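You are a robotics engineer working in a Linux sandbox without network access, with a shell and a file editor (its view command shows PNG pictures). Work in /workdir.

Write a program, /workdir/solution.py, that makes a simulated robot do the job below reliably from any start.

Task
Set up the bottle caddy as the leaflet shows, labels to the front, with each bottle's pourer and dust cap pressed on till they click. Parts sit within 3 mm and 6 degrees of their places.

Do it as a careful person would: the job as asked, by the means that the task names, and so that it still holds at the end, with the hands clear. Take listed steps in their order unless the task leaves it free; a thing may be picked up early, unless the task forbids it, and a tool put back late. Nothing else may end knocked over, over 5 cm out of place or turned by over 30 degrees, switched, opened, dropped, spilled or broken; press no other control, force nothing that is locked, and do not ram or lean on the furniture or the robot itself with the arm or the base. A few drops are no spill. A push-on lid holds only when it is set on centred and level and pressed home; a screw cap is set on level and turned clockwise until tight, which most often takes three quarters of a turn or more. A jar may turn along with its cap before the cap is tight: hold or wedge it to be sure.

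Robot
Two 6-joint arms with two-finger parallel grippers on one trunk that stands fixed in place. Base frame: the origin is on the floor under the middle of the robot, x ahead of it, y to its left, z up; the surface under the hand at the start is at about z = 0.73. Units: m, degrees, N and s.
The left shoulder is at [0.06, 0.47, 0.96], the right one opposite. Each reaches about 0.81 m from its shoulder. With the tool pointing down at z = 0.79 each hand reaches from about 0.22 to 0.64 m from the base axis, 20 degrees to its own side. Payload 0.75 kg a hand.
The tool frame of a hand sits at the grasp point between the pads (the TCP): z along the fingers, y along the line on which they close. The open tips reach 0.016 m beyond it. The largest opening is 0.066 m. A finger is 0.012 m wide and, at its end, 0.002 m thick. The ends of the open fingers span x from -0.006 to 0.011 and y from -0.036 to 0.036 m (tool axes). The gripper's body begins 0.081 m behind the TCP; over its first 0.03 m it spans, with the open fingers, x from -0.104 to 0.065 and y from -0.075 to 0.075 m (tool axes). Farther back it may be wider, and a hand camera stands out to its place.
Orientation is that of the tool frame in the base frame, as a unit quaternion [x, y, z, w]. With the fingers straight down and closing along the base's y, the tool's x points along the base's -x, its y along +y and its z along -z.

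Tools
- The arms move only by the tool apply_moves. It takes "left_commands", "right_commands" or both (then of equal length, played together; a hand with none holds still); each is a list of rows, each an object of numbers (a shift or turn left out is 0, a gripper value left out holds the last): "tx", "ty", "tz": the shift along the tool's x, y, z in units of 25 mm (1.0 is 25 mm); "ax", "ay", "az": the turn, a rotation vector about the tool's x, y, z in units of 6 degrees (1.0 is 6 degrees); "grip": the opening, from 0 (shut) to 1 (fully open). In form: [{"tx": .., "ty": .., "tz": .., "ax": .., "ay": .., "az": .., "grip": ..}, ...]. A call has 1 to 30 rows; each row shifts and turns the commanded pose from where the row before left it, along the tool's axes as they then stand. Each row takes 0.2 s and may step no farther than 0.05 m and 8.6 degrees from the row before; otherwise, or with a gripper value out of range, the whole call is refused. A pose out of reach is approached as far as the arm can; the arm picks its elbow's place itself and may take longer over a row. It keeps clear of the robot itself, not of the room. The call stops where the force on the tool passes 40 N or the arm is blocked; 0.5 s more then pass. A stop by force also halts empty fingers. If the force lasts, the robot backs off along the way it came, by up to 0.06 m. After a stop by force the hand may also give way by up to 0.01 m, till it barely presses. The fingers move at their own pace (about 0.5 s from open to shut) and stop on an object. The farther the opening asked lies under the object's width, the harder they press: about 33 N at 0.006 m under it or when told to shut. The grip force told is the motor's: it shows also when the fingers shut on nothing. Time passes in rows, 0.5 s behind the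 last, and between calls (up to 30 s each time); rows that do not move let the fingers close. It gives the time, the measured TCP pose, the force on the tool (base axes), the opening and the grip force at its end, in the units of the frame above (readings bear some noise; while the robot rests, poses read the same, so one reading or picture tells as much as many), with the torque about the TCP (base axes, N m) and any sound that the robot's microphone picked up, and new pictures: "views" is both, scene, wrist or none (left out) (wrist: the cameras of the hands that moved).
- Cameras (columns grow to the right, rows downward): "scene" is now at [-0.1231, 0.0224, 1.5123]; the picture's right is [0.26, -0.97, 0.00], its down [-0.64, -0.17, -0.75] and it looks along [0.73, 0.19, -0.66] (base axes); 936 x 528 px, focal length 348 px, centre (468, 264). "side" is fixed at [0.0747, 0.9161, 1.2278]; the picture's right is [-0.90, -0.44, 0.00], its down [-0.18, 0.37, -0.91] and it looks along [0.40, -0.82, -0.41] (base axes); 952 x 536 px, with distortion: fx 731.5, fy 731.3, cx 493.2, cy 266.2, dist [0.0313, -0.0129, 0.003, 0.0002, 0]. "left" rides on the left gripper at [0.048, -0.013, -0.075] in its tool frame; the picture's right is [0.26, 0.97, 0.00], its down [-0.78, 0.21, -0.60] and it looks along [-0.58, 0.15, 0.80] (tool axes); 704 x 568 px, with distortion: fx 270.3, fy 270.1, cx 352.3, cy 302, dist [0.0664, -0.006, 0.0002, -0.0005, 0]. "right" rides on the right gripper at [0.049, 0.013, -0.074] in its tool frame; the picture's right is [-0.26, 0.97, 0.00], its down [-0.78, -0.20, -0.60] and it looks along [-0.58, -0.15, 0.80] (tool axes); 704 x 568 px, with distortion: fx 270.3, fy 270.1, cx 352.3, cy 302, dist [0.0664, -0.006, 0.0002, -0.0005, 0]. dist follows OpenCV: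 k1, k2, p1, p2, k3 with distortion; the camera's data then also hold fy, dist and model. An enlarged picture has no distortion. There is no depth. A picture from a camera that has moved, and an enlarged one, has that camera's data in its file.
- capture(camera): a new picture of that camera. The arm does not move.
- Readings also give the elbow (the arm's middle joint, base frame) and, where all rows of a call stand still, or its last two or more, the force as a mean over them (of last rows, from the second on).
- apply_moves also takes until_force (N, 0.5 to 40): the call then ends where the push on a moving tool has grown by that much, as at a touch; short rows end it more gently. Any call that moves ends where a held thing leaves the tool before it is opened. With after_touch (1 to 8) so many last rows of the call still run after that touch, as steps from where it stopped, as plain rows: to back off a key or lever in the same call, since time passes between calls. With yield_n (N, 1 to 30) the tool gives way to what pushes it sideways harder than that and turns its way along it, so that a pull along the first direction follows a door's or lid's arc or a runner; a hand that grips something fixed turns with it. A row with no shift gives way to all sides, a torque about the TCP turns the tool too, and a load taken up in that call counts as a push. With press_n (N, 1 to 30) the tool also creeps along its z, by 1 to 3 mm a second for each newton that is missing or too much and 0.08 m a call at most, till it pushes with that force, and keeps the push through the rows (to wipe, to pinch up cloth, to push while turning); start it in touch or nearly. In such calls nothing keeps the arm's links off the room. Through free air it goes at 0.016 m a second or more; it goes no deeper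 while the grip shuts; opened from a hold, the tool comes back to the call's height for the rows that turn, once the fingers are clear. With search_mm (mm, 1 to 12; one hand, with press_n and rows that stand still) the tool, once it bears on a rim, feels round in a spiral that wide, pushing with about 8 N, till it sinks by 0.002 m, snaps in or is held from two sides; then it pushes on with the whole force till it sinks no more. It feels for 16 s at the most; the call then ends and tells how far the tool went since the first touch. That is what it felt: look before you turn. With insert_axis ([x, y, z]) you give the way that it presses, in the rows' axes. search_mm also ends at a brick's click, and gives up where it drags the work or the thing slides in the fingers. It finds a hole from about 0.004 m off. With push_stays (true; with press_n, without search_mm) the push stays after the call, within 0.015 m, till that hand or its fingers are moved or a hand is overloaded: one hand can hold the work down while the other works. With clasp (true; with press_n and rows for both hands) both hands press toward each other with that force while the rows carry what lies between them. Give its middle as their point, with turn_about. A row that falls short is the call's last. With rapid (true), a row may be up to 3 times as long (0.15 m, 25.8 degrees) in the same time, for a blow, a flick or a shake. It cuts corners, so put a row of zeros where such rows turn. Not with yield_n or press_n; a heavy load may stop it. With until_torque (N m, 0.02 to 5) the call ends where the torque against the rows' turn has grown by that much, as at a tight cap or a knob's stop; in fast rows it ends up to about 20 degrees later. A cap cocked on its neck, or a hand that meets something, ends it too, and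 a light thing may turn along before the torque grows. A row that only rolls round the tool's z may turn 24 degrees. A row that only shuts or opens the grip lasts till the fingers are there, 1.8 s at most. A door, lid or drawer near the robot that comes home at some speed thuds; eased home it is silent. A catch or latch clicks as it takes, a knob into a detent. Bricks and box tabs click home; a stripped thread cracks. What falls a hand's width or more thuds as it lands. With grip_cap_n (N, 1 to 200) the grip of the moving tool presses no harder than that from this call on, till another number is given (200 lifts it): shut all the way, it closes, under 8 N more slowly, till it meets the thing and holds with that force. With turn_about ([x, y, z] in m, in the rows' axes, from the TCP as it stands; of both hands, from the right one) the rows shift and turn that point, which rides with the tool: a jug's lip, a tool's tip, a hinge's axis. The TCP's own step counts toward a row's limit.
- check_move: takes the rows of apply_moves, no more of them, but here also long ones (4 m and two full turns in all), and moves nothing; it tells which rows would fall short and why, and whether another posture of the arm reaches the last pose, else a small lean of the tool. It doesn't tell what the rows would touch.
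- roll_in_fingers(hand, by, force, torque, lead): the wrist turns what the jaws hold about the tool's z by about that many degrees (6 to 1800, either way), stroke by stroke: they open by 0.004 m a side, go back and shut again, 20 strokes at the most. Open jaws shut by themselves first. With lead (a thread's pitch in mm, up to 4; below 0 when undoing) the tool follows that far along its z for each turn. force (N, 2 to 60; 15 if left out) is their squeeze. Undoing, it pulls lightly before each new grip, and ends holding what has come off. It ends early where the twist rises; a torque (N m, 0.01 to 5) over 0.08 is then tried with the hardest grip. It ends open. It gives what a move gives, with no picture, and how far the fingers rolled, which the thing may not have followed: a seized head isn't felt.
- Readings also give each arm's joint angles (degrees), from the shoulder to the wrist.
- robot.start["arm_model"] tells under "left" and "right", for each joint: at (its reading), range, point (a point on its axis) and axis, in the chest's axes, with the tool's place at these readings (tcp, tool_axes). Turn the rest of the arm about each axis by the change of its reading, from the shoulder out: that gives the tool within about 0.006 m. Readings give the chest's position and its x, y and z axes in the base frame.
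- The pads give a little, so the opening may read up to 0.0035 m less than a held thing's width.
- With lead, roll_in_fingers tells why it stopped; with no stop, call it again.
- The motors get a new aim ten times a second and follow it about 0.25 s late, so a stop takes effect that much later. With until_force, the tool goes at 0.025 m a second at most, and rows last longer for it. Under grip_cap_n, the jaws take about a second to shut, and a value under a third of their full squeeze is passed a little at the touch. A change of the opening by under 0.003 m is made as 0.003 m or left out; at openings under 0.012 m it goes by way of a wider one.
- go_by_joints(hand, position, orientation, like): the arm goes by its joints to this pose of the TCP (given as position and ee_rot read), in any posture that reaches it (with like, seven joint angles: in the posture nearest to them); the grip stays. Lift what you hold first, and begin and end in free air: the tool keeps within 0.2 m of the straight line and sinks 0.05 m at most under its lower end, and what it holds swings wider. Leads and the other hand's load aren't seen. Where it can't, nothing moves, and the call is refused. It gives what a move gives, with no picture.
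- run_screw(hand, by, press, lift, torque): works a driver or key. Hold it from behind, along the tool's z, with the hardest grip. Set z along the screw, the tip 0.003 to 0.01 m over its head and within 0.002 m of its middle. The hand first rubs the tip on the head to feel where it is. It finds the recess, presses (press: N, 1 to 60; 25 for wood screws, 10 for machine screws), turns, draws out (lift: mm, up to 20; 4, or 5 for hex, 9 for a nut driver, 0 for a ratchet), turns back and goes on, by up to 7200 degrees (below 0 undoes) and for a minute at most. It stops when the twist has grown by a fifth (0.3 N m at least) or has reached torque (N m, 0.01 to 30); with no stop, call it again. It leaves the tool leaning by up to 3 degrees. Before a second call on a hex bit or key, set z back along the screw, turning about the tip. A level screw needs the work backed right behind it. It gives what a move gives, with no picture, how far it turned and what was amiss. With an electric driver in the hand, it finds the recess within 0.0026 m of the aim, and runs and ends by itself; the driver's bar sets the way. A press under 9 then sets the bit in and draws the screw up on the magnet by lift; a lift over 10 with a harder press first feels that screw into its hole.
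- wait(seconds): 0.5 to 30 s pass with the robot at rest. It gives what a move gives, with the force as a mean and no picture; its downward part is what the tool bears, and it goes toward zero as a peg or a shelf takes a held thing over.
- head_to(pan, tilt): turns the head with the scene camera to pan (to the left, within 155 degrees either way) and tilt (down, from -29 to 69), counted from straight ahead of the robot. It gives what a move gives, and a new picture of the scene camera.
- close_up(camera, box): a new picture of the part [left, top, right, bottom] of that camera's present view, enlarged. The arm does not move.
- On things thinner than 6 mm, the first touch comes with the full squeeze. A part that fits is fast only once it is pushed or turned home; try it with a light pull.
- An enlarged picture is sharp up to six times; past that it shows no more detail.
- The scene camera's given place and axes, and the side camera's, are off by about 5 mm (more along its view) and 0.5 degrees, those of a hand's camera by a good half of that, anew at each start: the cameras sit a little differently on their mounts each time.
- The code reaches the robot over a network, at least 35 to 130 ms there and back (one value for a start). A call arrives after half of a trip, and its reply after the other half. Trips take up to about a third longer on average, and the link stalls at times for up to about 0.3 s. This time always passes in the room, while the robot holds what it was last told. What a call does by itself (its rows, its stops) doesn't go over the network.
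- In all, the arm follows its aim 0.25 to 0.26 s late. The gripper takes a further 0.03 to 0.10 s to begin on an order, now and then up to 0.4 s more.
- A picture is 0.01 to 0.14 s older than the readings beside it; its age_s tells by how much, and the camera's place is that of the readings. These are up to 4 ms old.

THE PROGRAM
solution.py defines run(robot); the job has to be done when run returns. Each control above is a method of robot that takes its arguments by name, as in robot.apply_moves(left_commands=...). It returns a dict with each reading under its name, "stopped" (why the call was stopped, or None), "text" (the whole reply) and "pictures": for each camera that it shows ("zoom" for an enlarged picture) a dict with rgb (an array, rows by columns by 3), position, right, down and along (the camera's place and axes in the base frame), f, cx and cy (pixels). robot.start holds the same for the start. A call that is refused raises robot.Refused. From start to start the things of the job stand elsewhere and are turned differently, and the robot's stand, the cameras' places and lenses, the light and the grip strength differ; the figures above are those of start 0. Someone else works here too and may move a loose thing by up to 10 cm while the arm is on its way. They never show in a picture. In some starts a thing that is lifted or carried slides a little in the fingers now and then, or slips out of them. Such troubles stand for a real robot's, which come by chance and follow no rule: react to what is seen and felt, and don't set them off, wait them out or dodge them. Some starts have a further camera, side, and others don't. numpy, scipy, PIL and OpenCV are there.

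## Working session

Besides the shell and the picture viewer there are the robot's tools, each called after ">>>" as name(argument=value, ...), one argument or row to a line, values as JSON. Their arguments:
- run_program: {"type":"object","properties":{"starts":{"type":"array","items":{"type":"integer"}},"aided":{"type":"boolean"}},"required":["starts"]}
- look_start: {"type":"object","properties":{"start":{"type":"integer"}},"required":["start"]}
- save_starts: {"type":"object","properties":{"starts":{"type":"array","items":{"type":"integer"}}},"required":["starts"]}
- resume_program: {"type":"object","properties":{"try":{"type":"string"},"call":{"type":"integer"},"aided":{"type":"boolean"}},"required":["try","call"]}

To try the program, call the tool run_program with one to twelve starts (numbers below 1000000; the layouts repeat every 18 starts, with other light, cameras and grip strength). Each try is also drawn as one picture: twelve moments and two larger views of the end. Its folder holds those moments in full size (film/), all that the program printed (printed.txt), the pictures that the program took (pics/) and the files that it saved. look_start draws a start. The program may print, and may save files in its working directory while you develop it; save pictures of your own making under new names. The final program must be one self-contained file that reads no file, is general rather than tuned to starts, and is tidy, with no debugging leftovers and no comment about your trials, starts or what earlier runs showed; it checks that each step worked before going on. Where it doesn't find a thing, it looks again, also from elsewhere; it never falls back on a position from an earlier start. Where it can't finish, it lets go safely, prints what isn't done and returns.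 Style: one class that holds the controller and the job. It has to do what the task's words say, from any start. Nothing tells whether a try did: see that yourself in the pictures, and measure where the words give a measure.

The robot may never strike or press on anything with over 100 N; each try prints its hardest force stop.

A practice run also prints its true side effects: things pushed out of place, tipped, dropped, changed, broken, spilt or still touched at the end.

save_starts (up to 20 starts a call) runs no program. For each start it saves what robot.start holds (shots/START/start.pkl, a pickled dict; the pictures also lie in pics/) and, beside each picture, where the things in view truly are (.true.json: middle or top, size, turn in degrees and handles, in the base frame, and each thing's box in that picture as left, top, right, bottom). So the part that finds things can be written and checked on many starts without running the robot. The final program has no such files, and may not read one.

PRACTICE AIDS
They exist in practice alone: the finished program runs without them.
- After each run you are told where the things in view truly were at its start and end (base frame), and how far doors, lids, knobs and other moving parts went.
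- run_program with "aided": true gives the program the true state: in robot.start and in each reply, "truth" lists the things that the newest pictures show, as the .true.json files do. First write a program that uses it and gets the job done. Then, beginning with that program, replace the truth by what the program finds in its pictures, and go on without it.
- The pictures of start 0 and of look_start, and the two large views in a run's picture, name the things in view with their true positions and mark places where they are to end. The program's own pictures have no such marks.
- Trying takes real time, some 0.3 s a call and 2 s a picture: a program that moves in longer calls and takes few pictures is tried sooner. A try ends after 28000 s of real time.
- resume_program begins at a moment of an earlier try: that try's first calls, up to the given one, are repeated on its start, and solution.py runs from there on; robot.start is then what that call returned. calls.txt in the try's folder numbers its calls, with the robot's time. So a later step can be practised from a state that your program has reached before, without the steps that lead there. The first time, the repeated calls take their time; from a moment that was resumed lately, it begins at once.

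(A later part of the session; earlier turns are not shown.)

```bash
cd /workdir; cat src/e_*.py src/f_*.py
```

```text
# ---------------------------------------------------------------- fitting shapes to pictures

WOOD = np.array([0.8, 0.63, 0.49])


def ramp(value, low, high):
    return np.clip((value - low) / (high - low), 0, 1)


def likeness(balanced, colour):
    """How much each pixel looks like the colour; for ANY, its brightness and two hues (all logarithmic)."""
    r, g, b = cv2.split(np.log(balanced + 0.05))
    light, redder, yellower = (r + g) / 2, r - g, g - b
    return {ANY: lambda: cv2.merge([light, 1.5 * redder, yellower]),
            GREEN: lambda: ramp(-redder, -0.05, 0.45) * ramp(yellower, -0.05, 0.15),
            RED: lambda: ramp(redder - 0.7 * np.maximum(yellower, 0), 0.2, 0.8),
            YELLOW: lambda: ramp(yellower - abs(redder), 0.12, 0.6) * ramp(redder, -0.1, 0.05),
            WINE: lambda: np.maximum(ramp(-g, 0.8, 1.25) * ramp(redder, 0.03, 0.15) * ramp(-yellower, -0.55, -0.35),
                                     0.6 * ramp(-g, 0.4, 0.65) * ramp(-yellower, -0.1, 0)),
            DARK: lambda: ramp(-g - 2 * yellower, 0.1, 0.4) * ramp(redder, 0.04, 0.12),
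            GREY: lambda: ramp(-abs(r - b), -0.3, -0.16) * ramp(light, -1.7, -1.3),
            PAPER: lambda: ramp(light, -1.35, -0.95) * ramp(-redder, -0.36, -0.24) * ramp(-abs(yellower - 0.25), -0.3, -0.17),
            WHITE: lambda: ramp(-abs(r - b), -0.34, -0.2) * ramp(light, -0.6, -0.3)}[colour]()


def sample(image, pixels):
    return cv2.remap(image, pixels.astype(np.float32), None, cv2.INTER_LINEAR, borderMode=cv2.BORDER_REPLICATE)


def colour_at(view, colour, pixels, grain=1.0):
    """The likeness to the colour at rows of pixels, in a picture coarsened to this grain."""
    size, flat = np.array(view.rgb.shape[1::-1]), pixels.reshape(-1, 2)
    low = np.clip(flat.min(0) - 3 * grain, 0, size - 3 * grain).astype(int)
    high = np.clip(flat.max(0) + 4 * grain, low + 2 * grain, size).astype(int)
    patch = cv2.resize(view.rgb[low[1]:high[1], low[0]:high[0]], None, None, 1 / grain, 1 / grain, cv2.INTER_AREA)
    balanced = cv2.GaussianBlur(patch.astype(np.float32), (0, 0), 0.8) / view.white.astype(np.float32)
    return sample(likeness(balanced, colour), (pixels - low + 0.5) / grain - 0.5)


def hidden(eye, points, solids, margin, own=False):
    """Which points lie in or behind one of the solids; a thing's own solids hide only what is behind them."""
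    result, ways = np.zeros(len(points), bool), (points - eye).T
    for planes in (part.planes for part in solids):
        slope = planes[:, :3] @ ways + 1e-12
        crossing = (margin - planes[:, :3] @ eye - planes[:, 3])[:, None] / slope
        enter, leave = np.where(slope < 0, crossing, 0).max(0), np.where(slope > 0, crossing, 9).min(0)
        result |= (enter < np.minimum(leave, 1)) & (leave < (1 if own else np.inf))
    return result


def in_frame(view, pixels):
    return ((pixels > 3) & (pixels < np.array(view.rgb.shape[1::-1]) - 4)).all(-1)


def in_sight(view, points, screens):
    inside = in_frame(view, project(view, points))
    if inside.any():
        inside[inside] = ~hidden(view.pose[:3, 3], points[inside], view.screens + screens, 0.7 * MM)
    return inside


def outline(view, shape, pose, screens):
    """The edge samples that the view shows, with their pixels, outward normals and motion per step of the pose."""
    eye = carry(inverse(pose), view.pose[:3, 3])
    rows = shape.edges
    first, second = (((eye - rows[:, :3]) * rows[:, k:k + 3]).sum(1) > 0 for k in (6, 9))
    rows = rows[np.choose(rows[:, 12].astype(int), [first ^ second, first | second, first])]
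    rows = rows[~hidden(eye, rows[:, :3], shape.solids, 0.3 * MM, own=True)]
    seen = rows[in_sight(view, carry(pose, rows[:, :3]), screens)]
    if len(seen) < 15:
        return None
    points = carry(pose, seen[:, :3])
    pixels = project(view, points)
    by_shift = np.stack([(project(view, points + 1e-5 * axis) - pixels) / 1e-5 for axis in np.eye(3)], 2)
    along, out = (np.einsum("nij,nj->ni", by_shift, v @ pose[:3, :3].T)
                  for v in (seen[:, 3:6], seen[:, 6:9] * (seen[:, 12:13] != FROM_FRONT) + seen[:, 9:12]))
    normals = unit(along[:, ::-1] * (1, -1))
    normals *= np.where((normals * out).sum(1, keepdims=True) < 0, -1, 1)
    scale = np.linalg.norm(by_shift, axis=(1, 2)) / np.sqrt(2)
    return Record(view=view, pixels=pixels, normals=normals, colour=seen[:, 13].astype(int), scale=np.median(scale),
                  motion=np.concatenate([by_shift, np.cross((points - pose[:3, 3])[:, None], by_shift)], 2),
                  weight=seen[:, 14] * np.linalg.norm(along, axis=1) / scale, share=len(seen) / len(rows))


def outlines(views, shape, pose, screens, most=6):
    """The outlines in those views that show the shape best."""
    found = filter(None, (outline(view, shape, pose, screens) for view in views))
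    return sorted(found, key=lambda edges: -edges.weight.sum() ** 2 * edges.scale)[:most]


def edge_strength(edges, pixels, reach):
    """How clearly each sample lies on an edge of its kind; pixels holds rows of positions for all samples."""
    strength = np.zeros(pixels.shape[:2], np.float32)
    for colour in np.unique(edges.colour):
        part = edges.colour == colour
        sides = np.vstack([pixels[:, part] + side * reach * edges.normals[part] for side in (-1, 1)])
        step = np.subtract(*np.split(colour_at(edges.view, colour, sides, max(1, reach / 2)), 2))
        strength[:, part] = np.sqrt(np.einsum("ijk,ijk->ij", step, step)) if colour == ANY else np.maximum(step, 0)
    return strength


def rough_fit(sights, pose, doubt):
    """Tries poses at random within the doubt (a covariance), narrowing down on the best."""
    root = np.linalg.cholesky(doubt + 1e-14 * np.eye(6))
    motion = np.vstack([edges.motion @ root / edges.scale for edges in sights])
    stretch = np.einsum("nij,nik->jk", motion, motion) / len(motion)
    coarsest = min(np.sqrt(np.trace(stretch)) / 2, np.ptp(sights[0].pixels, axis=0).min() / sights[0].scale / 5)
    finest = max(1.5 / sights[0].scale, 0.3 * MM)
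    chance, best, width = np.random.default_rng(0), np.zeros((1, 6)), np.inf
    for reach in [finest * k for k in (8, 4, 2) if finest * k < coarsest] + [finest] * 2:
        scatter = np.linalg.cholesky(np.linalg.inv(np.eye(6) + stretch / width ** 2))
        tries = np.vstack([best, best[chance.integers(len(best), size=400)] + chance.normal(size=(400, 6)) @ scatter.T])
        scores = []
        for edges in sights:
            moved = edges.pixels + np.tensordot(tries @ root.T, edges.motion, (1, 2))
            strength = edge_strength(edges, moved, np.clip(reach * edges.scale, 1, 40))
            scores.append(np.average(strength / (strength + 0.3), axis=1, weights=edges.weight))
        score = np.average(scores, axis=0, weights=[edges.share for edges in sights]) - 0.003 * (tries ** 2).sum(1)
        best, width = tries[np.argsort(-score)[:8]], 0.7 * reach
    return nudged(pose, root @ best[0])


def edge_peaks(edges, slack):
    """The edges that the picture has near each sample: how far out they lie (pixels) and how clear they are."""
    offsets = np.arange(-round(3 * slack) - 2, round(3 * slack) + 3.0)[:, None]
    profile = edge_strength(edges, edges.pixels + offsets[..., None] * edges.normals, 1)
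    before, peak, after = profile[:-2], profile[1:-1], profile[2:]
    return (offsets[1:-1] + np.clip((after - before) / np.maximum(4 * peak - 2 * (before + after), 1e-6), -0.5, 0.5),
            peak ** 2 / (peak ** 2 + 0.1 ** 2) * ((peak >= before) & (peak > after)))


def colour_match(views, tells, pose, screens):
    """How well the marks that are in sight have their colours."""
    tells = tells[tells[:, 4] > 0]
    points, values = carry(pose, tells[:, :3]), [[0.5]]
    for view in views:
        seen = in_sight(view, points, screens)
        values += [colour_at(view, int(colour), project(view, points[seen & (tells[:, 3] == colour)])[None], 2)[0]
                   for colour in np.unique(tells[seen, 3])]
    return np.concatenate(values).mean()


def fit(views, shape, expected, doubt, screens):
    """Fits a shape's edges to the views. Gives the pose, the doubt that is left, how well the edges match (0 to 1)
    and how much of them is in sight (1 for each whole view); None if too little is."""
    sights = outlines(views, shape, expected, screens)
    if not sights:
        return None
    pose, belief = rough_fit(sights, expected, doubt), np.linalg.inv(doubt + 1e-14 * np.eye(6))
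    for ease in (2.5, 1.7, 1.3, 1, 1):
        sights = outlines([edges.view for edges in sights], shape, pose, screens)
        if not sights:
            return None
        for edges in sights:
            edges.slack = ease * np.hypot(0.8, 0.3 * MM * edges.scale)
            edges.spot, edges.clarity = edge_peaks(edges, edges.slack)
            edges.noise = spread(0.25 + 0.7 * np.linalg.norm(edges.view.pose[:3, 3] - pose[:3, 3]), 0.1)
        step = np.zeros(6)
        for _ in range(4):
            stiffness, force = belief.copy(), -belief @ difference(pose, expected)
            for edges in sights:
                slope = np.einsum("ni,nij->nj", edges.normals, edges.motion)
                vote = edges.clarity * np.exp(-0.5 * ((edges.spot - slope @ step) / edges.slack) ** 2)
                target, found = (vote * edges.spot).sum(0) / (vote.sum(0) + 1e-9), vote.sum(0) / (vote.sum(0) + 0.15)
                weighted = slope.T * found * edges.weight / edges.slack ** 2 * min(1, 30 / edges.weight.sum())
                weighted = np.linalg.solve(np.eye(6) + weighted @ slope @ edges.noise, weighted)
                stiffness, force = stiffness + weighted @ slope, force + weighted @ target
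                edges.match = np.average(vote.max(0), weights=edges.weight)
            step = np.linalg.solve(stiffness, force)
        pose = nudged(pose, step)
    shares = [edges.share for edges in sights]
    match = np.average([edges.match for edges in sights], weights=shares)
    tint = colour_match([edges.view for edges in sights], shape.marks, pose, screens)
    return Record(pose=pose, doubt=np.linalg.inv((stiffness + stiffness.T) / 2), sight=max(shares), match=match, tint=tint,
                  merit=min(match / shape.least_match, tint / (0.2 if shape.kind in ("bottle", "measure") else 0.49)))


# ---------------------------------------------------------------- finding things

TABLE = 0.73
CELL = 4 * MM
AREA = np.stack(np.meshgrid(np.arange(0.19, 0.92, CELL), np.arange(-0.56, 0.66, CELL), [TABLE], indexing="ij"), -1)[:, :, 0]


def resting(shape, spot, axes):
    """The pose in which the shape, turned so, rests with its middle over the spot."""
    return frame(spot - np.r_[(axes @ shape.middle)[:2], (shape.corners @ axes[2]).min()], axes)


def stances(shape):
    """The turns in which a thing may be met: a list for standing, and one for each way of having fallen."""
    def around(count, span=2 * np.pi):
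        return about(EZ, np.arange(count) * span / count)

    standing = {"leaflet": around(16, 48 * DEG) @ about(EZ, -114 * DEG), "caddy": around(45, np.pi),
                "holder": around(30, np.pi)}
    fallen = [around(8 if shape.kind == "cap" else 36) @ about(EY, np.pi / 2)] * (shape.kind not in standing)
    inverted = [about(EY, [np.pi])] * (shape.kind in ("cap", "measure"))
    return [standing.get(shape.kind, around(1)), *fallen, *inverted]


def unexplained(view, solids):
    """A mask of the pixels that show neither the robot nor one of the solids."""
    mask = np.ones(view.rgb.shape[:2], np.uint8)
    for part in view.screens + solids:
        points = ((part.corners[:, None] + part.corners[::2]) / 2).reshape(-1, 3)
        points = np.vstack([part.corners, points])
        points = points[(points - view.pose[:3, 3]) @ view.pose[:3, 2] > 5 * MM]
        if len(points) > 2:
            cv2.fillConvexPoly(mask, cv2.convexHull(project(view, points).round().astype(np.int32)), 0)
    return cv2.erode(mask, np.ones((5, 5)), borderValue=0)


def colour_maps(views, solids):
    """Gives a function of colour and level (in cells over the table): a map of how well the views agree on it."""
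    masks = [unexplained(view, solids) for view in views]

    @functools.cache
    def image(index, colour):
        view = views[index]
        return (255 * likeness(cv2.blur(view.rgb, (3, 3)) / view.white.astype(np.float32), colour)).astype(np.uint8)

    @functools.cache
    def colour_map(colour, level):
        total, count = np.zeros((2, *AREA.shape[:2]), np.float32)
        for index, view in enumerate(views):
            pixels = project(view, AREA + level * CELL * EZ)
            weight = sample(masks[index], pixels) * (1 if view.camera in SIDES else 2)
            total, count = total + weight * (sample(image(index, colour), pixels) / 255), count + weight
        return np.float32([total / (count + 0.3), count / (count + 0.3)])

    return colour_map


def support(shape, pose, colour_map):
    """A map of how well the shape's marks fit when it is put, from this pose near the origin, on each cell."""
    sums = {1: 0, -1: 0}
    for (*cell, level), (colour, sign) in zip(np.rint(carry(pose, shape.marks[:, :3]) / CELL).astype(int), shape.marks[:, 3:]):
        sums[sign] += np.roll(colour_map(int(colour), level), np.negative(cell), (1, 2)) / (shape.marks[:, 4] == sign).sum()
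    return sums[1][0] / np.maximum(sums[1][1], 0.6) - 0.8 * sums[-1][0] / np.maximum(sums[-1][1], 0.5)


def guesses(shape, colour_map, floors):
    """Lists of poses to try, one for each place that has the shape's colours; floors are (height, mask of cells)."""
    for (height, mask), turns in itertools.product(floors, stances(shape)[:1 if shape.kind == "cap" else None]):
        maps = np.array([support(shape, resting(shape, height * EZ, axes), colour_map) for axes in turns])
        best = cv2.blur(maps.max(0), (3, 3)) * mask
        for _ in range(8 if shape.kind == "bottle" and len(turns) == 1 else 4):
            cell = np.unravel_index(best.argmax(), best.shape)
            if best[cell] < 0.15:
                break
            spot = AREA[cell] + height * EZ
            if shape.kind == "cap":
                yield [resting(shape, spot, axes) for axes in np.vstack(stances(shape))]
            else:
                yield look_alikes(shape, resting(shape, spot, turns[maps[:, *cell].argmax()]))
            best[np.linalg.norm(AREA - AREA[cell], axis=2) < 24 * MM] = 0


def footprint(solids):
    """A mask of the cells on which the solids stand."""
    cells = np.concatenate([AREA + 5 * MM * EZ, np.ones((*AREA.shape[:2], 1))], axis=2)
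    return np.any([(cells @ part.planes.T).max(2) < 0 for part in solids], axis=0)


def look_alikes(shape, pose):
    """The pose, and those about the same middle that are easily taken for it."""
    yaws = (0, 180) if shape.kind == "caddy" or abs(pose[2, 2]) < 0.5 else (0, 30, 60) if shape.turns == 4 else (0,)
    return [frame(carry(pose, shape.middle), about(EZ, yaw * DEG) @ pose[:3, :3]) @ frame(-shape.middle) for yaw in yaws]


def resting_doubt(shape, pose, shift_mm, height_mm=0.6):
    """The doubt about a thing that may have been pushed this far along what it rests on."""
    length = np.linalg.norm(((shape.corners - shape.middle) @ pose[:3, :3].T)[:, :2], axis=1).max()
    to_origin = lever(-pose[:3, :3] @ shape.middle)
    return to_origin @ spread((shift_mm, shift_mm, height_mm), (0.01, 0.01, min(shift_mm * MM / length / DEG, 15))) @ to_origin.T


def best_fit(views, shape, poses, shift_mm, screens, least=1.0, sight=0.3):
    """The best of the fits that begin at these poses, upright ones preferred; None if none has this much merit."""
    fits = [fit(views, shape, pose, resting_doubt(shape, pose, shift_mm), screens) for pose in poses]
    return max((found for found in fits if found and found.merit > least and found.sight > sight),
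               key=lambda found: found.match + 0.05 * found.pose[2, 2], default=None)


def read_label(views, pose, screens):
    """The colour of a bottle's label, and its pose turned to where that is; else None, and turned to where it may be."""
    poses, colours = pose @ frame(axes=about(EZ, np.arange(0, 360, 5) * DEG)), (GREEN, RED, YELLOW)
    band, paper = (carry(poses, label_marks(*heights)) for heights in ((68, 77), (44, 60)))
    total, weights = np.zeros((len(colours), len(poses))), np.zeros(len(poses))
    for view in views:
        seen = [in_sight(view, points.reshape(-1, 3), screens).reshape(len(poses), -1) for points in (band, paper)]
        facing = -(unit(view.pose[:3, 3] - band.mean(1)) * poses[:, :3, 1]).sum(1)
        weight = ramp(facing, 0.15, 0.5) * ramp(np.minimum(seen[0].mean(1), seen[1].mean(1)), 0.2, 1)
        if weight.any():
            *tinted, plain = ((colour_at(view, colour, project(view, points)) * shown).sum(1) / (shown.sum(1) + 0.1)
                              for colour, points, shown in [*((colour, band, seen[0]) for colour in colours), (PAPER, paper, seen[1])])
            total, weights = total + weight * plain * tinted, weights + weight
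    clarity = total / (weights + 0.15)
    row, column = np.unravel_index((np.roll(clarity, 2, 1) + clarity + np.roll(clarity, -2, 1)).argmax(), clarity.shape)
    if clarity[row].max() > 0.45:
        return colours[row], poses[column]
    chance = clarity.max(0) - 0.15 * ramp(weights, 0, 1) - 0.01 * poses[:, 0, 1]
    return None, poses[18 * chance[::18].argmax()]
```

```bash
cd /workdir; cat src/g_*.py; sed -n 1,330p src/h_*.py | head -c 16000
```

```text
# ---------------------------------------------------------------- clearance, routes and grasps

FIXTURES = [solid(grid((0, 1200), (-1200, 1200), (600, 726))), solid(grid((-200, 178), (-620, 620), (700, 835)))]
AMPLE = 25 * MM


def clearance(hand, path, balls, obstacles):
    """For each set of joint angles, how far the forearm and the balls (tool axes) stay from the obstacles."""
    poses, points, _ = linkage(hand, np.asarray(path))
    elbow, wrist = points[:, 2], points[:, 3]
    arm = np.concatenate([np.linspace(elbow, wrist, 8, axis=1), carry(poses, [-0.155 * EZ])], axis=1)
    centres = np.concatenate([carry(poses, balls[:, :3]), arm], axis=1)
    radii = np.r_[balls[:, 3], np.full(9, 48 * MM)]
    result = np.full(len(poses), AMPLE)
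    x, y, z = np.moveaxis(centres, 2, 0).copy()
    for obstacle in obstacles:
        low, high = obstacle.corners.min(0)[:, None] - AMPLE - radii, obstacle.corners.max(0)[:, None] + AMPLE + radii
        step, ball = np.nonzero((z < high[2]) & (x > low[0]) & (x < high[0]) & (y > low[1]) & (y < high[1]))
        depth = obstacle.planes[:, :3] @ centres[step, ball].T + obstacle.planes[:, 3:]
        np.minimum.at(result, step, depth.max(0) - radii[ball])
    return result


def raised(hand, q, height, back):
    """The posture with the tool turned the same way, at least at this height, and nearer to the shoulder."""
    pose = tool_pose(hand, q)
    wrist = pose[:3, 3] - WRIST_TO_TCP * pose[:3, 2] - SHOULDER[hand]
    up, out = wrist[2] + max(0, height - pose[2, 3]), np.hypot(*wrist[:2])
    pull = out - np.clip(out - back, 0.22, np.sqrt(max(0.578 ** 2 - up ** 2, 0.05)))
    return np.clip(joints_for(hand, shifted(pose, np.r_[-pull * unit(wrist[:2]), up - wrist[2]])),
                   JOINT_LOW - 3 * DEG, JOINT_HIGH + 3 * DEG)


def levelled(hand, path, upward):
    """The path with the wrist bent so that the given direction (tool axes) keeps pointing up, and the lean left."""
    path = path.copy()
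    for _ in range(8):
        poses, _, axes = linkage(hand, path)
        up = poses[:, :3, :3] @ upward
        slope = np.cross(axes[:, 3:], up[:, None])
        step = np.linalg.solve(slope @ slope.transpose(0, 2, 1) + 0.03 * np.eye(3), slope @ (EZ - up)[..., None])
        path[1:-1, 3:] += np.clip(step[1:-1, :, 0], -0.3, 0.3)
        path[1:-1] = np.clip(path[1:-1], JOINT_LOW - 6 * DEG, JOINT_HIGH + 4 * DEG)
    return path, np.arccos(min(up[:, 2].min(), 1))


def upright_bottle(hand, q, held):
    """Whether the hand holds a bottle that is to stay upright on its way between these postures."""
    return held and held.shape.kind == "bottle" and (tool_pose(hand, q) @ held.pose)[..., 2, 2].min() > 0.9


def find_route(hand, start, goal, gap, held, obstacles, wished_height):
    """The path of joint angles that keeps well clear, else the one that keeps clearest; None if none does."""
    ends, balls = np.array([start, goal]), hand_balls(round(gap, 3))
    if held:
        balls = np.vstack([balls, np.pad(carry(held.pose, held.shape.corners), ((0, 0), (0, 1)))])
    at_ends, places = clearance(hand, ends, balls, obstacles), tool_pose(hand, ends)[:, :2, 3]
    best, least_lack = None, 12 * MM
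    heights = sorted((0, 0.82, 0.86, 0.9, 0.94, 0.98, 1.02, 1.06, 1.11), key=lambda height: abs(height - wished_height))
    for back, height in itertools.product((0, 0.06, 0.14, -0.08), heights):
        corners = [start, *(raised(hand, q, height, pull) for q, pull in ((start, 0), (start, back), (goal, back), (goal, 0))), goal]
        path = np.vstack([np.linspace(a, b, 2 + int(abs((b - a) * (4, 4, 3, 1, 1.5, 1)).max() / (4 * DEG)))
                          for a, b in itertools.pairwise(corners)])
        if upright_bottle(hand, ends, held):
            path, lean = levelled(hand, path, held.pose[:3, 2])
            if lean > 22 * DEG:
                continue
        away = np.linalg.norm(tool_pose(hand, path)[:, None, :2, 3] - places, axis=2)
        wanted = np.minimum((at_ends - 1 * MM + 0.2 * away).min(1), 18 * MM)
        room = clearance(hand, path, balls, obstacles)
        lack = (wanted - room).max()
        if lack < least_lack and room.min() > min(0, at_ends.min() - 1 * MM):
            best, least_lack = path, lack
        if least_lack <= 0:
            break
    return best


def paced(hand, path, stride):
    """The path cut into steps of at most this length, which begin and end gently."""
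    poses = tool_pose(hand, path)
    effort = np.maximum(np.linalg.norm(np.diff(poses[:, :3, 3], axis=0), axis=1), 0.22 * abs(np.diff(path, axis=0)).max(1))
    covered = np.r_[0, np.cumsum(effort + 1e-9)]
    count = int(covered[-1] / stride) + 4
    speed = np.minimum(np.minimum(np.arange(1, count + 1), np.arange(count, 0, -1)), 3)
    return np.transpose([np.interp(np.cumsum(speed) / speed.sum() * covered[-1], covered, angles) for angles in path.T])


RELAY_COST = 5.0


def squared(shape, pose):
    """A round part's pose, rolled about its axis till its y is level."""
    if shape.turns:
        return pose
    axis = pose[:3, 2]
    x = unit(np.cross(EY if abs(axis[2]) > 0.95 else np.cross(EZ, axis), axis))
    return frame(pose[:3, 3], np.c_[x, np.cross(axis, x), axis])


def tool_costs(hand, grasp, tools, obstacles):
    """How awkward it is to take or leave a part with the tool in each of these poses; infinite where impossible."""
    costs, level = np.full(tools.shape[:-2], np.inf), (abs(tools[..., 2, 1]) < 0.12) & (tools[..., 2, 2] < -0.05)
    low, high = (joints_for(hand, shifted(tools[level], lift)) for lift in (0, grasp.up))
    room = np.minimum(joint_room(low), joint_room(high)) * (abs(high - low).max(1) < 35 * DEG)
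    clear, reached = np.zeros(len(room)), room > 0
    clear[reached] = np.minimum(*(clearance(hand, q[reached], hand_balls(grasp.opening), obstacles) for q in (low, high)))
    lean = np.arccos(np.clip(-tools[level][:, 2, 2], -1, 1))
    cost = (lean / (35 * DEG)) ** 2 + 3 * ramp(-room, -12 * DEG, 0) ** 2 + 6 * ramp(-clear, -10 * MM, 0) ** 2
    costs[level] = np.where(clear > 0, cost + 0.1 * (low[:, 3] ** 2 + low[:, 5] ** 2), np.inf)
    return costs


def stance_cost(grasp, pose):
    return grasp.costs[0 if pose[2, 2] < 0.8 else 1 if pose[2, 3] < TABLE + 5 * MM else 2]


def grasp_costs(shape, pose, obstacles):
    """The costs of having the part in this pose, for each hand, each grasp's tilts, and each heading."""
    return np.array([np.vstack([tool_costs(hand, grasp, squared(shape, pose) @ grasp.tools, obstacles) + stance_cost(grasp, pose)
                                for grasp in shape.grasps]) for hand in SIDES])


def free_spots(obstacles):
    """Places on the table, between the arms, with room around them."""
    cells = grid(np.arange(0.27, 0.46, 0.03), np.arange(-0.3, 0.31, 0.03), [TABLE])
    room = np.min([(np.c_[cells + 0.01 * EZ, np.ones(len(cells))] @ part.planes.T).max(1)
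                   for part in obstacles if part.corners[:, 2].max() > TABLE], axis=0)
    wishes = np.vstack([grid((0.3, 0.39), (-0.12, 0, 0.12), [TABLE]), grid([0.33], (-0.27, 0.27), [TABLE])])
    best = np.unique([(np.linalg.norm(cells - wish, axis=1) + 2 * np.maximum(0.08 - room, 0) + (room < 0.05)).argmin()
                      for wish in wishes])
    return cells[best[room[best] >= 0.05]]


def relay_stops(shape, lying, obstacles):
    """The ways to leave the part on a free spot of the table for a new grip, with their costs."""
    for spot in free_spots(obstacles):
        costs = grasp_costs(shape, frame(spot), obstacles)
        for count, yaw in enumerate(HEADINGS if shape.turns else [0]):
            yield frame(spot, about(EZ, yaw)), np.roll(costs, -count, axis=2)
        for yaw in HEADINGS[::3] if lying else []:
            pose = resting(shape, spot, about(EZ, yaw) @ about(EY, 90 * DEG))
            costs = grasp_costs(shape, pose, obstacles)
            for count in range(0, 24, 6 if shape.turns else 24):
                yield pose @ frame(axes=about(EZ, HEADINGS[count])), np.roll(costs, -count, axis=2)


def transfers(shape, pose, goals, obstacles):
    """The first legs of the ways, direct or by relays, to bring a part to one of the goals; the best come first."""
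    def any_heading(costs):
        return costs if shape.turns else costs.min(-1, keepdims=True)

    start = grasp_costs(shape, pose, obstacles)
    stops = [(goal, grasp_costs(shape, goal, obstacles)) for goal in goals]
    if min((any_heading(start) + costs).min() for _, costs in stops) > start.min() + RELAY_COST / 2:
        stops += relay_stops(shape, pose[2, 2] < 0.8, obstacles)
    tables = any_heading(np.array([costs for _, costs in stops]))
    to_go = np.where(np.arange(len(stops)) < len(goals), 0, np.inf)[:, None, None, None]
    for _ in range(4):
        onward = tables + (tables + to_go).min(0)
        to_go[len(goals):] = onward[len(goals):].min((1, 2, 3), keepdims=True) + RELAY_COST
    total, via = start + (tables + to_go).min(0), np.broadcast_to((tables + to_go).argmin(0), start.shape)
    grips = [(grasp, tools) for grasp in shape.grasps for tools in grasp.tools]
    for hand, grip, heading in zip(*np.unravel_index(np.argsort(total, axis=None)[:40], total.shape)):
        if np.isfinite(total[hand, grip, heading]):
            grasp, tools = grips[grip]
            yield Record(hand=list(SIDES)[hand], grasp=grasp, grip=tools[heading], stop=stops[via[hand, grip, heading]][0])


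def ways_down(hand, held, stops, near, obstacles):
    """The stops at which the hand can leave what it holds, each with the tool's pose; the best come first."""
    rolls = frame(axes=about(EZ, np.zeros(1) if held.shape.turns else np.arange(72) * 5 * DEG))
    tools = np.array(stops)[:, None] @ rolls @ inverse(held.pose)
    costs = tool_costs(hand, held.grasp, tools, obstacles) + 0.5 * np.tanh(5 * abs(joints_for(hand, tools) - near).max(-1))
    costs += [[stance_cost(held.grasp, stop)] for stop in stops]
    order = zip(*np.unravel_index(np.argsort(costs, axis=None)[:12], costs.shape))
    return [(stops[stop], tools[stop, roll]) for stop, roll in order if np.isfinite(costs[stop, roll])]


def vantages(lens, point, toward, distance, screens, obstacles):
    """Postures from which a hand's camera sees the point from about that direction: (merit, hand, joint angles)."""
    ways = unit(spokes(12)[:, None] + np.tan(np.array([30, 42, 55, 68, 82]) * DEG)[:, None] * EZ).reshape(-1, 3)
    ways = ways[[not hidden(point + distance * way, point[None], screens, 2 * MM)[0] for way in ways]]
    axes = tool_axes(HEADINGS, np.arange(-60, 61, 15)[:, None] * DEG).reshape(-1, 3, 3)
    tools = frame(point + distance * ways[:, None] - axes @ lens.mount[:3, 3], axes).reshape(-1, 4, 4)
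    q, local = joints_for(lens.camera, tools), np.einsum("nji,nj->ni", tools[:, :3, :3], point - tools[:, :3, 3])
    central = unit(local - lens.mount[:3, 3]) @ lens.mount[:3, 2]
    usable = (joint_room(q) > 0) & (central > 0.76) & ~hidden(lens.mount[:3, 3], local, hand_solids(WIDEST), 12 * MM)
    merit = np.repeat(ways @ toward, len(axes)) + 0.3 * central
    best = np.flatnonzero(usable)[np.argsort(-merit[usable])[:600]]
    best = best[clearance(lens.camera, q[best], hand_balls(WIDEST), obstacles) > 18 * MM]
    return [(merit[k], lens.camera, q[k]) for k in best[:1]]


# ---------------------------------------------------------------- the job

PARK = (-36, -29, 124, 0, 86, 0)
CALIBRATION_POSTURES = [(14, 28, 87, 68, 82, -20), (19, 5, 122, 80, 34, -3), (51, 43, 49, 28, 80, 66),
                        (51, 41, 72, -76, 55, 80), (64, 18, 102, -60, 31, 95), (64, 0, 117, -86, 29, 10),
                        (67, 50, 50, -66, 102, 10), (42, 39, 65, -46, 89, -7), (60, 49, 49, -57, 80, -116),
                        (47, 40, 68, -61, 63, -140), (32, 17, 78, -2, 33, -116), (48, -12, 134, -44, 30, -53),
                        (28, 28, 66, 0, 60, 153), (38, 37, 49, 0, 70, 150), (42, 26, 72, 0, 82, 0),
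                        (5, 21, 80, 0, 54, -150), (3, 30, 62, 0, 70, 90)]
SURVEY_ZONES = [grid((0.25, 0.72), sides, (0.73, 0.82)) for sides in ((0.08, 0.56), (-0.24, 0.3), (-0.48, 0.0))]
# Where things may be as long as they haven't been found: all over the table, and higher at its back.
UNEXPLORED = [solid(grid((200, 800), (-900, 900), (730, 865))),
              solid(grid((620, 900), (-1200, 1200), [730]), grid((740, 900), (-1200, 1200), [1000]))]
# A joint rests off its aim by a sag, and trails it by a friction; each is a constant plus a share of its torque.
SAG = np.array([[0, -0.04, 0.2, 0, 0.07, 0], [0, 0.2, 0, 0.75, 0.6, 0]]) * DEG
FRICTION = np.array([[0.15, 0.45, 0.33, 0.15, 0.18, 0.16], [0, 0.085, 0, 0, 0, 0]]) * DEG
# Small errors of place are left to the joints that move most finely.
NIMBLENESS = np.array([0.12, 0.08, 0.15, 1, 1, 0.1])
TOWER = [solid(rings((14.5, 128), (14.5, 143), (7.5, 189)))]
# A part sits firm in the fingers or has slid: the doubt in mm, about the pads, about its axis, and a handicap on the match.
HOLDS = [(0.5, 0.3, 0.7, 0), (1.5, 0.8, 0.7, -0.04), (4, 9, 1.5, -0.17)]
# The merit of a fit from which on a thing counts as being where it was.
STILL_THERE = 0.8
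MOST_SETBACKS, MOST_ROUNDS = 8, 70


class Setback(Exception):
    """A step didn't go as it should."""


def make_thing(name, shape, base=None, seat=(0, 0, 0), colour=None):
    """A thing of the job; a part belongs at the seat (mm) on its base. Its pose is None while it is held or not found."""
    return Record(name=name, shape=shape, base=base, seat=frame(np.array(seat) * MM), colour=colour, pose=None,
                  last_pose=None, unread=False, seated=False, was_seated=False, clicked=False, setbacks=0)


class CaddyJob:
    """Drives the robot and keeps track of where the things are."""

    def __init__(self, robot):
        self.robot, self.reply, self.heard = robot, robot.start, ""
        self.errors = {"left": np.zeros(15), "right": np.zeros(15), "scene": np.zeros(6)}
        self.cameras = {name: make_view(robot.start["pictures"][name], name, robot.start) for name in self.errors}
        self.arms = {hand: Record(held=None, load=0.0, astray=False) for hand in SIDES}
        for hand in SIDES:
            self.start_afresh(hand)
        self.leaflet, self.caddy, self.holder = (make_thing(shape.kind, shape)
                                                 for shape in (leaflet_shape(), caddy_shape(), holder_shape()))
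        bottles, pourers, caps = [], [], []
        for name, colour in (("green", GREEN), ("red", RED), ("yellow", YELLOW)):
            bottles.append(make_thing(f"{name} bottle", bottle_shape(colour), self.caddy, SQUARE_POCKETS[colour], colour))
            pourers.append(make_thing(f"{name} pourer", pourer_shape(colour), bottles[-1], (0, 0, 108), colour))
            caps.append(make_thing(f"{name} cap", cap_shape(colour), pourers[-1], (0, 0, 57), colour))
        measures = [make_thing(f"{name} measure", measure_shape(radius, height), self.caddy, seat)
                    for name, (seat, radius, height) in ROUND_POCKETS.items()]
        self.steps = [bottles, pourers, caps, measures]
        self.things = [self.leaflet, self.caddy, self.holder, *bottles, *pourers, *measures, *caps]
        self.plain_bottle, self.clues, self.span = bottle_shape(), [], [0.0, 0.0]

    def call(self, control, **arguments):
        try:
            reply = getattr(self.robot, control)(**arguments)
        except self.robot.Refused as refusal:
            raise Setback(f"{control} was refused: {refusal}") from refusal
        self.reply = {**self.reply, "stopped": None, **reply}
        self.heard += str(reply.get("heard") or "")
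        return reply

    # ------------------------------------------------------------ moving

    def joints(self, hand):
        return true_joints(hand, read_pose(self.reply, hand), self.errors[hand])

    def tool(self, hand):
        return tool_pose(hand, self.joints(hand))

    def gap(self, hand):
        return self.reply[f"{hand}_finger_gap"]

    def command_for(self, hand, q):
        """The pose to command so that the joints, for all their sag, come to these angles."""
        sag = SAG[0] + SAG[1] * weight_torques(hand, q, 0) + weight_torques(hand, q, self.arms[hand].load, 0) / STIFFNESS
        return reading_at(hand, q - sag, self.errors[hand])

    def start_afresh(self, hand):
        """Guesses the arm's command from where it stands, as is needed after a stop."""
        arm = self.arms[hand]
        arm.target = arm.trimmed = arm.aim = self.joints(hand)
        arm.command, arm.trim, arm.trend, arm.astray = self.command_for(hand, arm.aim), np.zeros(6), np.zeros(6), True

    def rows_to(self, hand, pose):
        arm = self.arms[hand]
        start, step = arm.command, difference(pose, arm.command)
        count = 1 + int(max(np.linalg.norm(step[:3]) / 0.048, np.linalg.norm(step[3:]) / (8.4 * DEG)))
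        rows = []
        for share in np.arange(1, count + 1) / count:
            pose = nudged(start, share * step)
            row = difference(inverse(arm.command) @ pose, np.eye(4)) / np.repeat([25 * MM, 6 * DEG], 3)
            rows.append(dict(zip(("tx", "ty", "tz", "ax", "ay", "az"), map(float, row))))
            arm.command = pose
        return rows

    def drive(self, hand, aims, rest=1):
        """Commands these joint angles one after the other."""
        rows = [row for q in aims for row in self.rows_to(hand, self.command_for(hand, q))]
        self.arms[hand].aim = aims[-1]
        rows += [{}] * rest
        for first in range(0, len(rows), 30):
            if self.call("apply_moves", **{f"{hand}_commands": rows[first:first + 30]})["stopped"]:
                self.start_afresh(hand)
                raise Setback(f"the {hand} arm stopped: {self.reply['stopped']}")

    def follow(self, hand, path, rest=1):
        """Takes the joints along a path, aiming ahead by what their friction holds them back."""
        arm, aims = self.arms[hand], []
        for q in path:
            arm.trend = np.clip(arm.trend + (q + arm.trim - arm.trimmed) / (0.15 * DEG), -1, 1)
            arm.target, arm.trimmed = q, q + arm.trim
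            aims.append(arm.trimmed + arm.trend * (FRICTION[0] + FRICTION[1] * abs(weight_torques(hand, q, arm.load))))
        self.drive(hand, aims, rest)

    def route(self, hand, goal, obstacles):
        """A way to a posture: low with a part, which might fall; else, and while something is missing, high over all."""
        arm = self.arms[hand]
        low = arm.held and not any(map(self.lost, self.things))
        return find_route(hand, arm.target, goal, self.gap(hand), arm.held, obstacles, 0 if low else 0.99)

    def travel(self, hand, goal, obstacles):
        """Goes to a posture around the obstacles."""
        arm, route = self.arms[hand], self.route(hand, goal, obstacles)
        if route is None:
            raise Setback(f"the {hand} arm has no clear way")
        arm.trim = np.zeros(6)
        self.follow(hand, paced(hand, route, 0.02 if arm.held else 0.035), rest=2)

    def slide(self, hand, pose, stride=6 * MM):
        """Goes to a pose near by in a straight line."""
        start = tool_pose(hand, self.arms[hand].target)
        step = difference(pose, start)
        shares = np.linspace(0, 1, 2 + int(np.linalg.norm(step * np.repeat([1, 0.2], 3)) / stride))[1:]
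        self.follow(hand, joints_for(hand, np.array([nudged(start, share * step) for share in shares])))

    def correction(self, hand, point, miss, care_for_height):
        """The change of the joints that moves a point, which rides with the tool, by miss."""
        pose, points, axes = linkage(hand, self.joints(hand))
        slope = np.cross(axes, carry(pose, point) - points).T * NIMBLENESS
        slack = np.diag([1, 1, 1 / care_for_height ** 2]) * 0.015 ** 2
        return NIMBLENESS * (slope.T @ np.linalg.solve(slope @ slope.T + slack, np.clip(miss, -4 * MM, 4 * MM)))

    def settle(self, hand, pose, point, tolerance=0.5 * MM, stride=6 * MM, tries=10):
        """Slides to the pose and trims the aim until a point that rides with the tool is straight over or under its place.

        Returns how much too high the point is."""
        for _ in range(tries):
            self.slide(hand, pose, stride)
            miss = carry(pose, point) - carry(self.tool(hand), point)
            if np.linalg.norm(miss[:2]) < tolerance:
                break
            self.arms[hand].trim += 0.7 * self.correction(hand, point, miss * (1, 1, 0), 0.2)
        return -miss[2]

    def descend(self, hand, pose, point, tolerance, stride=6 * MM):
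        """Comes down to the pose in two stages, the second allowing for the height by which the first was missed.

        Returns the pose as it had to be aimed."""
        excess = self.settle(hand, shifted(pose, 8 * MM * EZ), point, 2 * tolerance, stride)
        aim = shifted(pose, -np.clip(excess, -5 * MM, 6 * MM) * EZ)
        self.settle(hand, aim, point, tolerance, stride)
        return aim

    def grip(self, hand, gap):
        row = {"grip": float(np.clip(gap / WIDEST, 0, 1))}
        if self.call("apply_moves", **{f"{hand}_commands": [row, row]})["stopped"]:
            self.start_afresh(hand)

    def swing(self, hand, q):
        """Lets the robot find its own way to a posture high over the table. After that its command is known."""
        pose = self.command_for(hand, q)
        self.call("go_by_joints", hand=hand, position=pose[:3, 3].tolist(),
                  orientation=Rotation.from_matrix(pose[:3, :3]).as_quat().tolist(),
                  like=np.insert(posture(hand, q / DEG) / DEG, 2, 0).tolist())
        self.start_afresh(hand)
        if not self.reply["stopped"]:
            self.arms[hand].command, self.arms[hand].astray = pose, False

    def park(self, hand, obstacles):
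        """Takes the arm out of the way and out of the scene camera's view; a held bottle stays upright."""
        arm, goal = self.arms[hand], posture(hand, PARK)
        if upright_bottle(hand, arm.target, arm.held):
            goal = levelled(hand, np.array([goal] * 3), arm.held.pose[:3, 2])[0][1]
        if abs(arm.target - goal).max() > 5 * DEG:
            self.travel(hand, goal, obstacles)
        if arm.astray:
            self.swing(hand, goal)

    # ------------------------------------------------------------ what stands where

    def solids(self, *but):
        """The solids of all things whose place is known, held ones included."""
        poses = [(thing, thing.pose) for thing in self.things if thing.pose is not None]
        poses += [(arm.held.thing, self.tool(hand) @ arm.held.pose) for hand, arm in self.arms.items() if arm.held]
        return [part for thing, pose in poses if not any(thing is other for other in but)
                for part in placed(thing.shape.solids, pose)]

    def obstacles(self, *but):
        """What the arms keep clear of. A missing thing counts as being where it was last seen,
        and to either side of the job's things the table counts as taken by other things."""
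        standing = [thing for thing in self.things if thing.last_pose is not None and not any(thing is other for other in but)]
        result = FIXTURES + [part for thing in standing for part in placed(thing.shape.solids, thing.last_pose)]
        for side, edge in zip((-1, 1), np.array(self.span) / MM):
            foot, top, far = (edge + side * distance for distance in (70, 160, 1200))
            result += [solid(grid((200, 900), (foot, far), [730]), grid((200, 900), (top, far), [850])),
                       solid(grid((620, 900), (top, far), [730]), grid((740, 900), (top, far), [1000]))]
        return result

    def seat(self, thing):
        if thing.base.pose is None:
            raise Setback(f"the {thing.base.name} isn't found")
        return thing.base.pose @ thing.seat

    def note(self, thing, pose):
        """Notes where a thing was seen (None: not where it was); what is seated on it goes with it."""
        thing.pose, thing.seated = pose, False
        if pose is not None:
            thing.last_pose, self.span = pose, [min(self.span[0], pose[1, 3]), max(self.span[1], pose[1, 3])]
            if thing.base and thing.base.pose is not None:
                off = inverse(self.seat(thing)) @ pose
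                alignment = off.diagonal()[:3].min() if thing.shape.turns else off[2, 2]
                thing.seated = np.linalg.norm(off[:3, 3]) < 4.5 * MM and alignment > np.cos(10 * DEG)
                thing.clicked &= thing.seated
        for part in self.things:
            if part.base is thing and part.seated:
                self.note(part, None if pose is None else self.seat(part))

    # ------------------------------------------------------------ seeing

    def aimed(self, view):
        """Puts the view's camera where it truly was, and notes what of the robot may stand in its way."""
        view.pose, view.white = camera_pose(view, self.errors[view.camera]), self.cameras[view.camera].white
        view.screens = []
        for hand in SIDES:
            pose, points, _ = linkage(hand, true_joints(hand, view.readings[hand], self.errors[hand]))
            view.screens += placed(hand_solids(view.gaps[hand]), pose)
            if hand != view.camera:
                knots = [*points[1:4], pose[:3, 3] - 0.14 * pose[:3, 2]]
                view.screens += [solid(*(knot / MM + grid(*[(-32, 32)] * 3) for knot in pair))
                                 for pair in itertools.pairwise(knots)] + placed([solid(*sections(HAND_CAMERA))], pose)
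        return view

    def look(self, camera, points=None):
        """A new picture, enlarged around the points if there are any."""
        if points is not None:
            lens = self.cameras[camera]
            lens.readings = {hand: read_pose(self.reply, hand) for hand in SIDES}
            lens.pose, size = camera_pose(lens, self.errors[camera]), np.array(lens.rgb.shape[1::-1])
            shares = np.clip(project(lens, points) / size, 0, 1)
            half = max(np.ptp(shares, axis=0).max() / 2, 1 / 12)
            if half < 0.42:
                middle = np.clip((shares.min(0) + shares.max(0)) / 2, half, 1 - half)
                box = np.r_[(middle - half) * size, (middle + half) * size].astype(int).tolist()
                picture = self.call("close_up", camera=camera, box=box)["pictures"]["zoom"]
                return self.aimed(make_view(picture, camera, self.reply))
        return self.aimed(make_view(self.call("capture", camera=camera)["pictures"][camera], camera, self.reply))

    def close_looks(self, cameras, *subjects):
        """Enlarged pictures of the subjects, each a shape and its pose."""
        corners = np.vstack([carry(pose, shape.corners) for shape, pose in subjects])
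        points = (corners[:, None] + 12 * MM * np.vstack([np.eye(3), -np.eye(3)])).reshape(-1, 3)
        return [self.look(camera, points) for camera in cameras]

    def calibrate(self):
        """Looks at the table from many postures, learns from it how arms and cameras are off, and returns the views."""
        for hand in SIDES:
            self.swing(hand, posture(hand, PARK))
        self.cameras["scene"] = make_view(self.call("head_to", pan=0, tilt=50)["pictures"]["scene"], "scene", self.reply)
        views = [self.look("s
```

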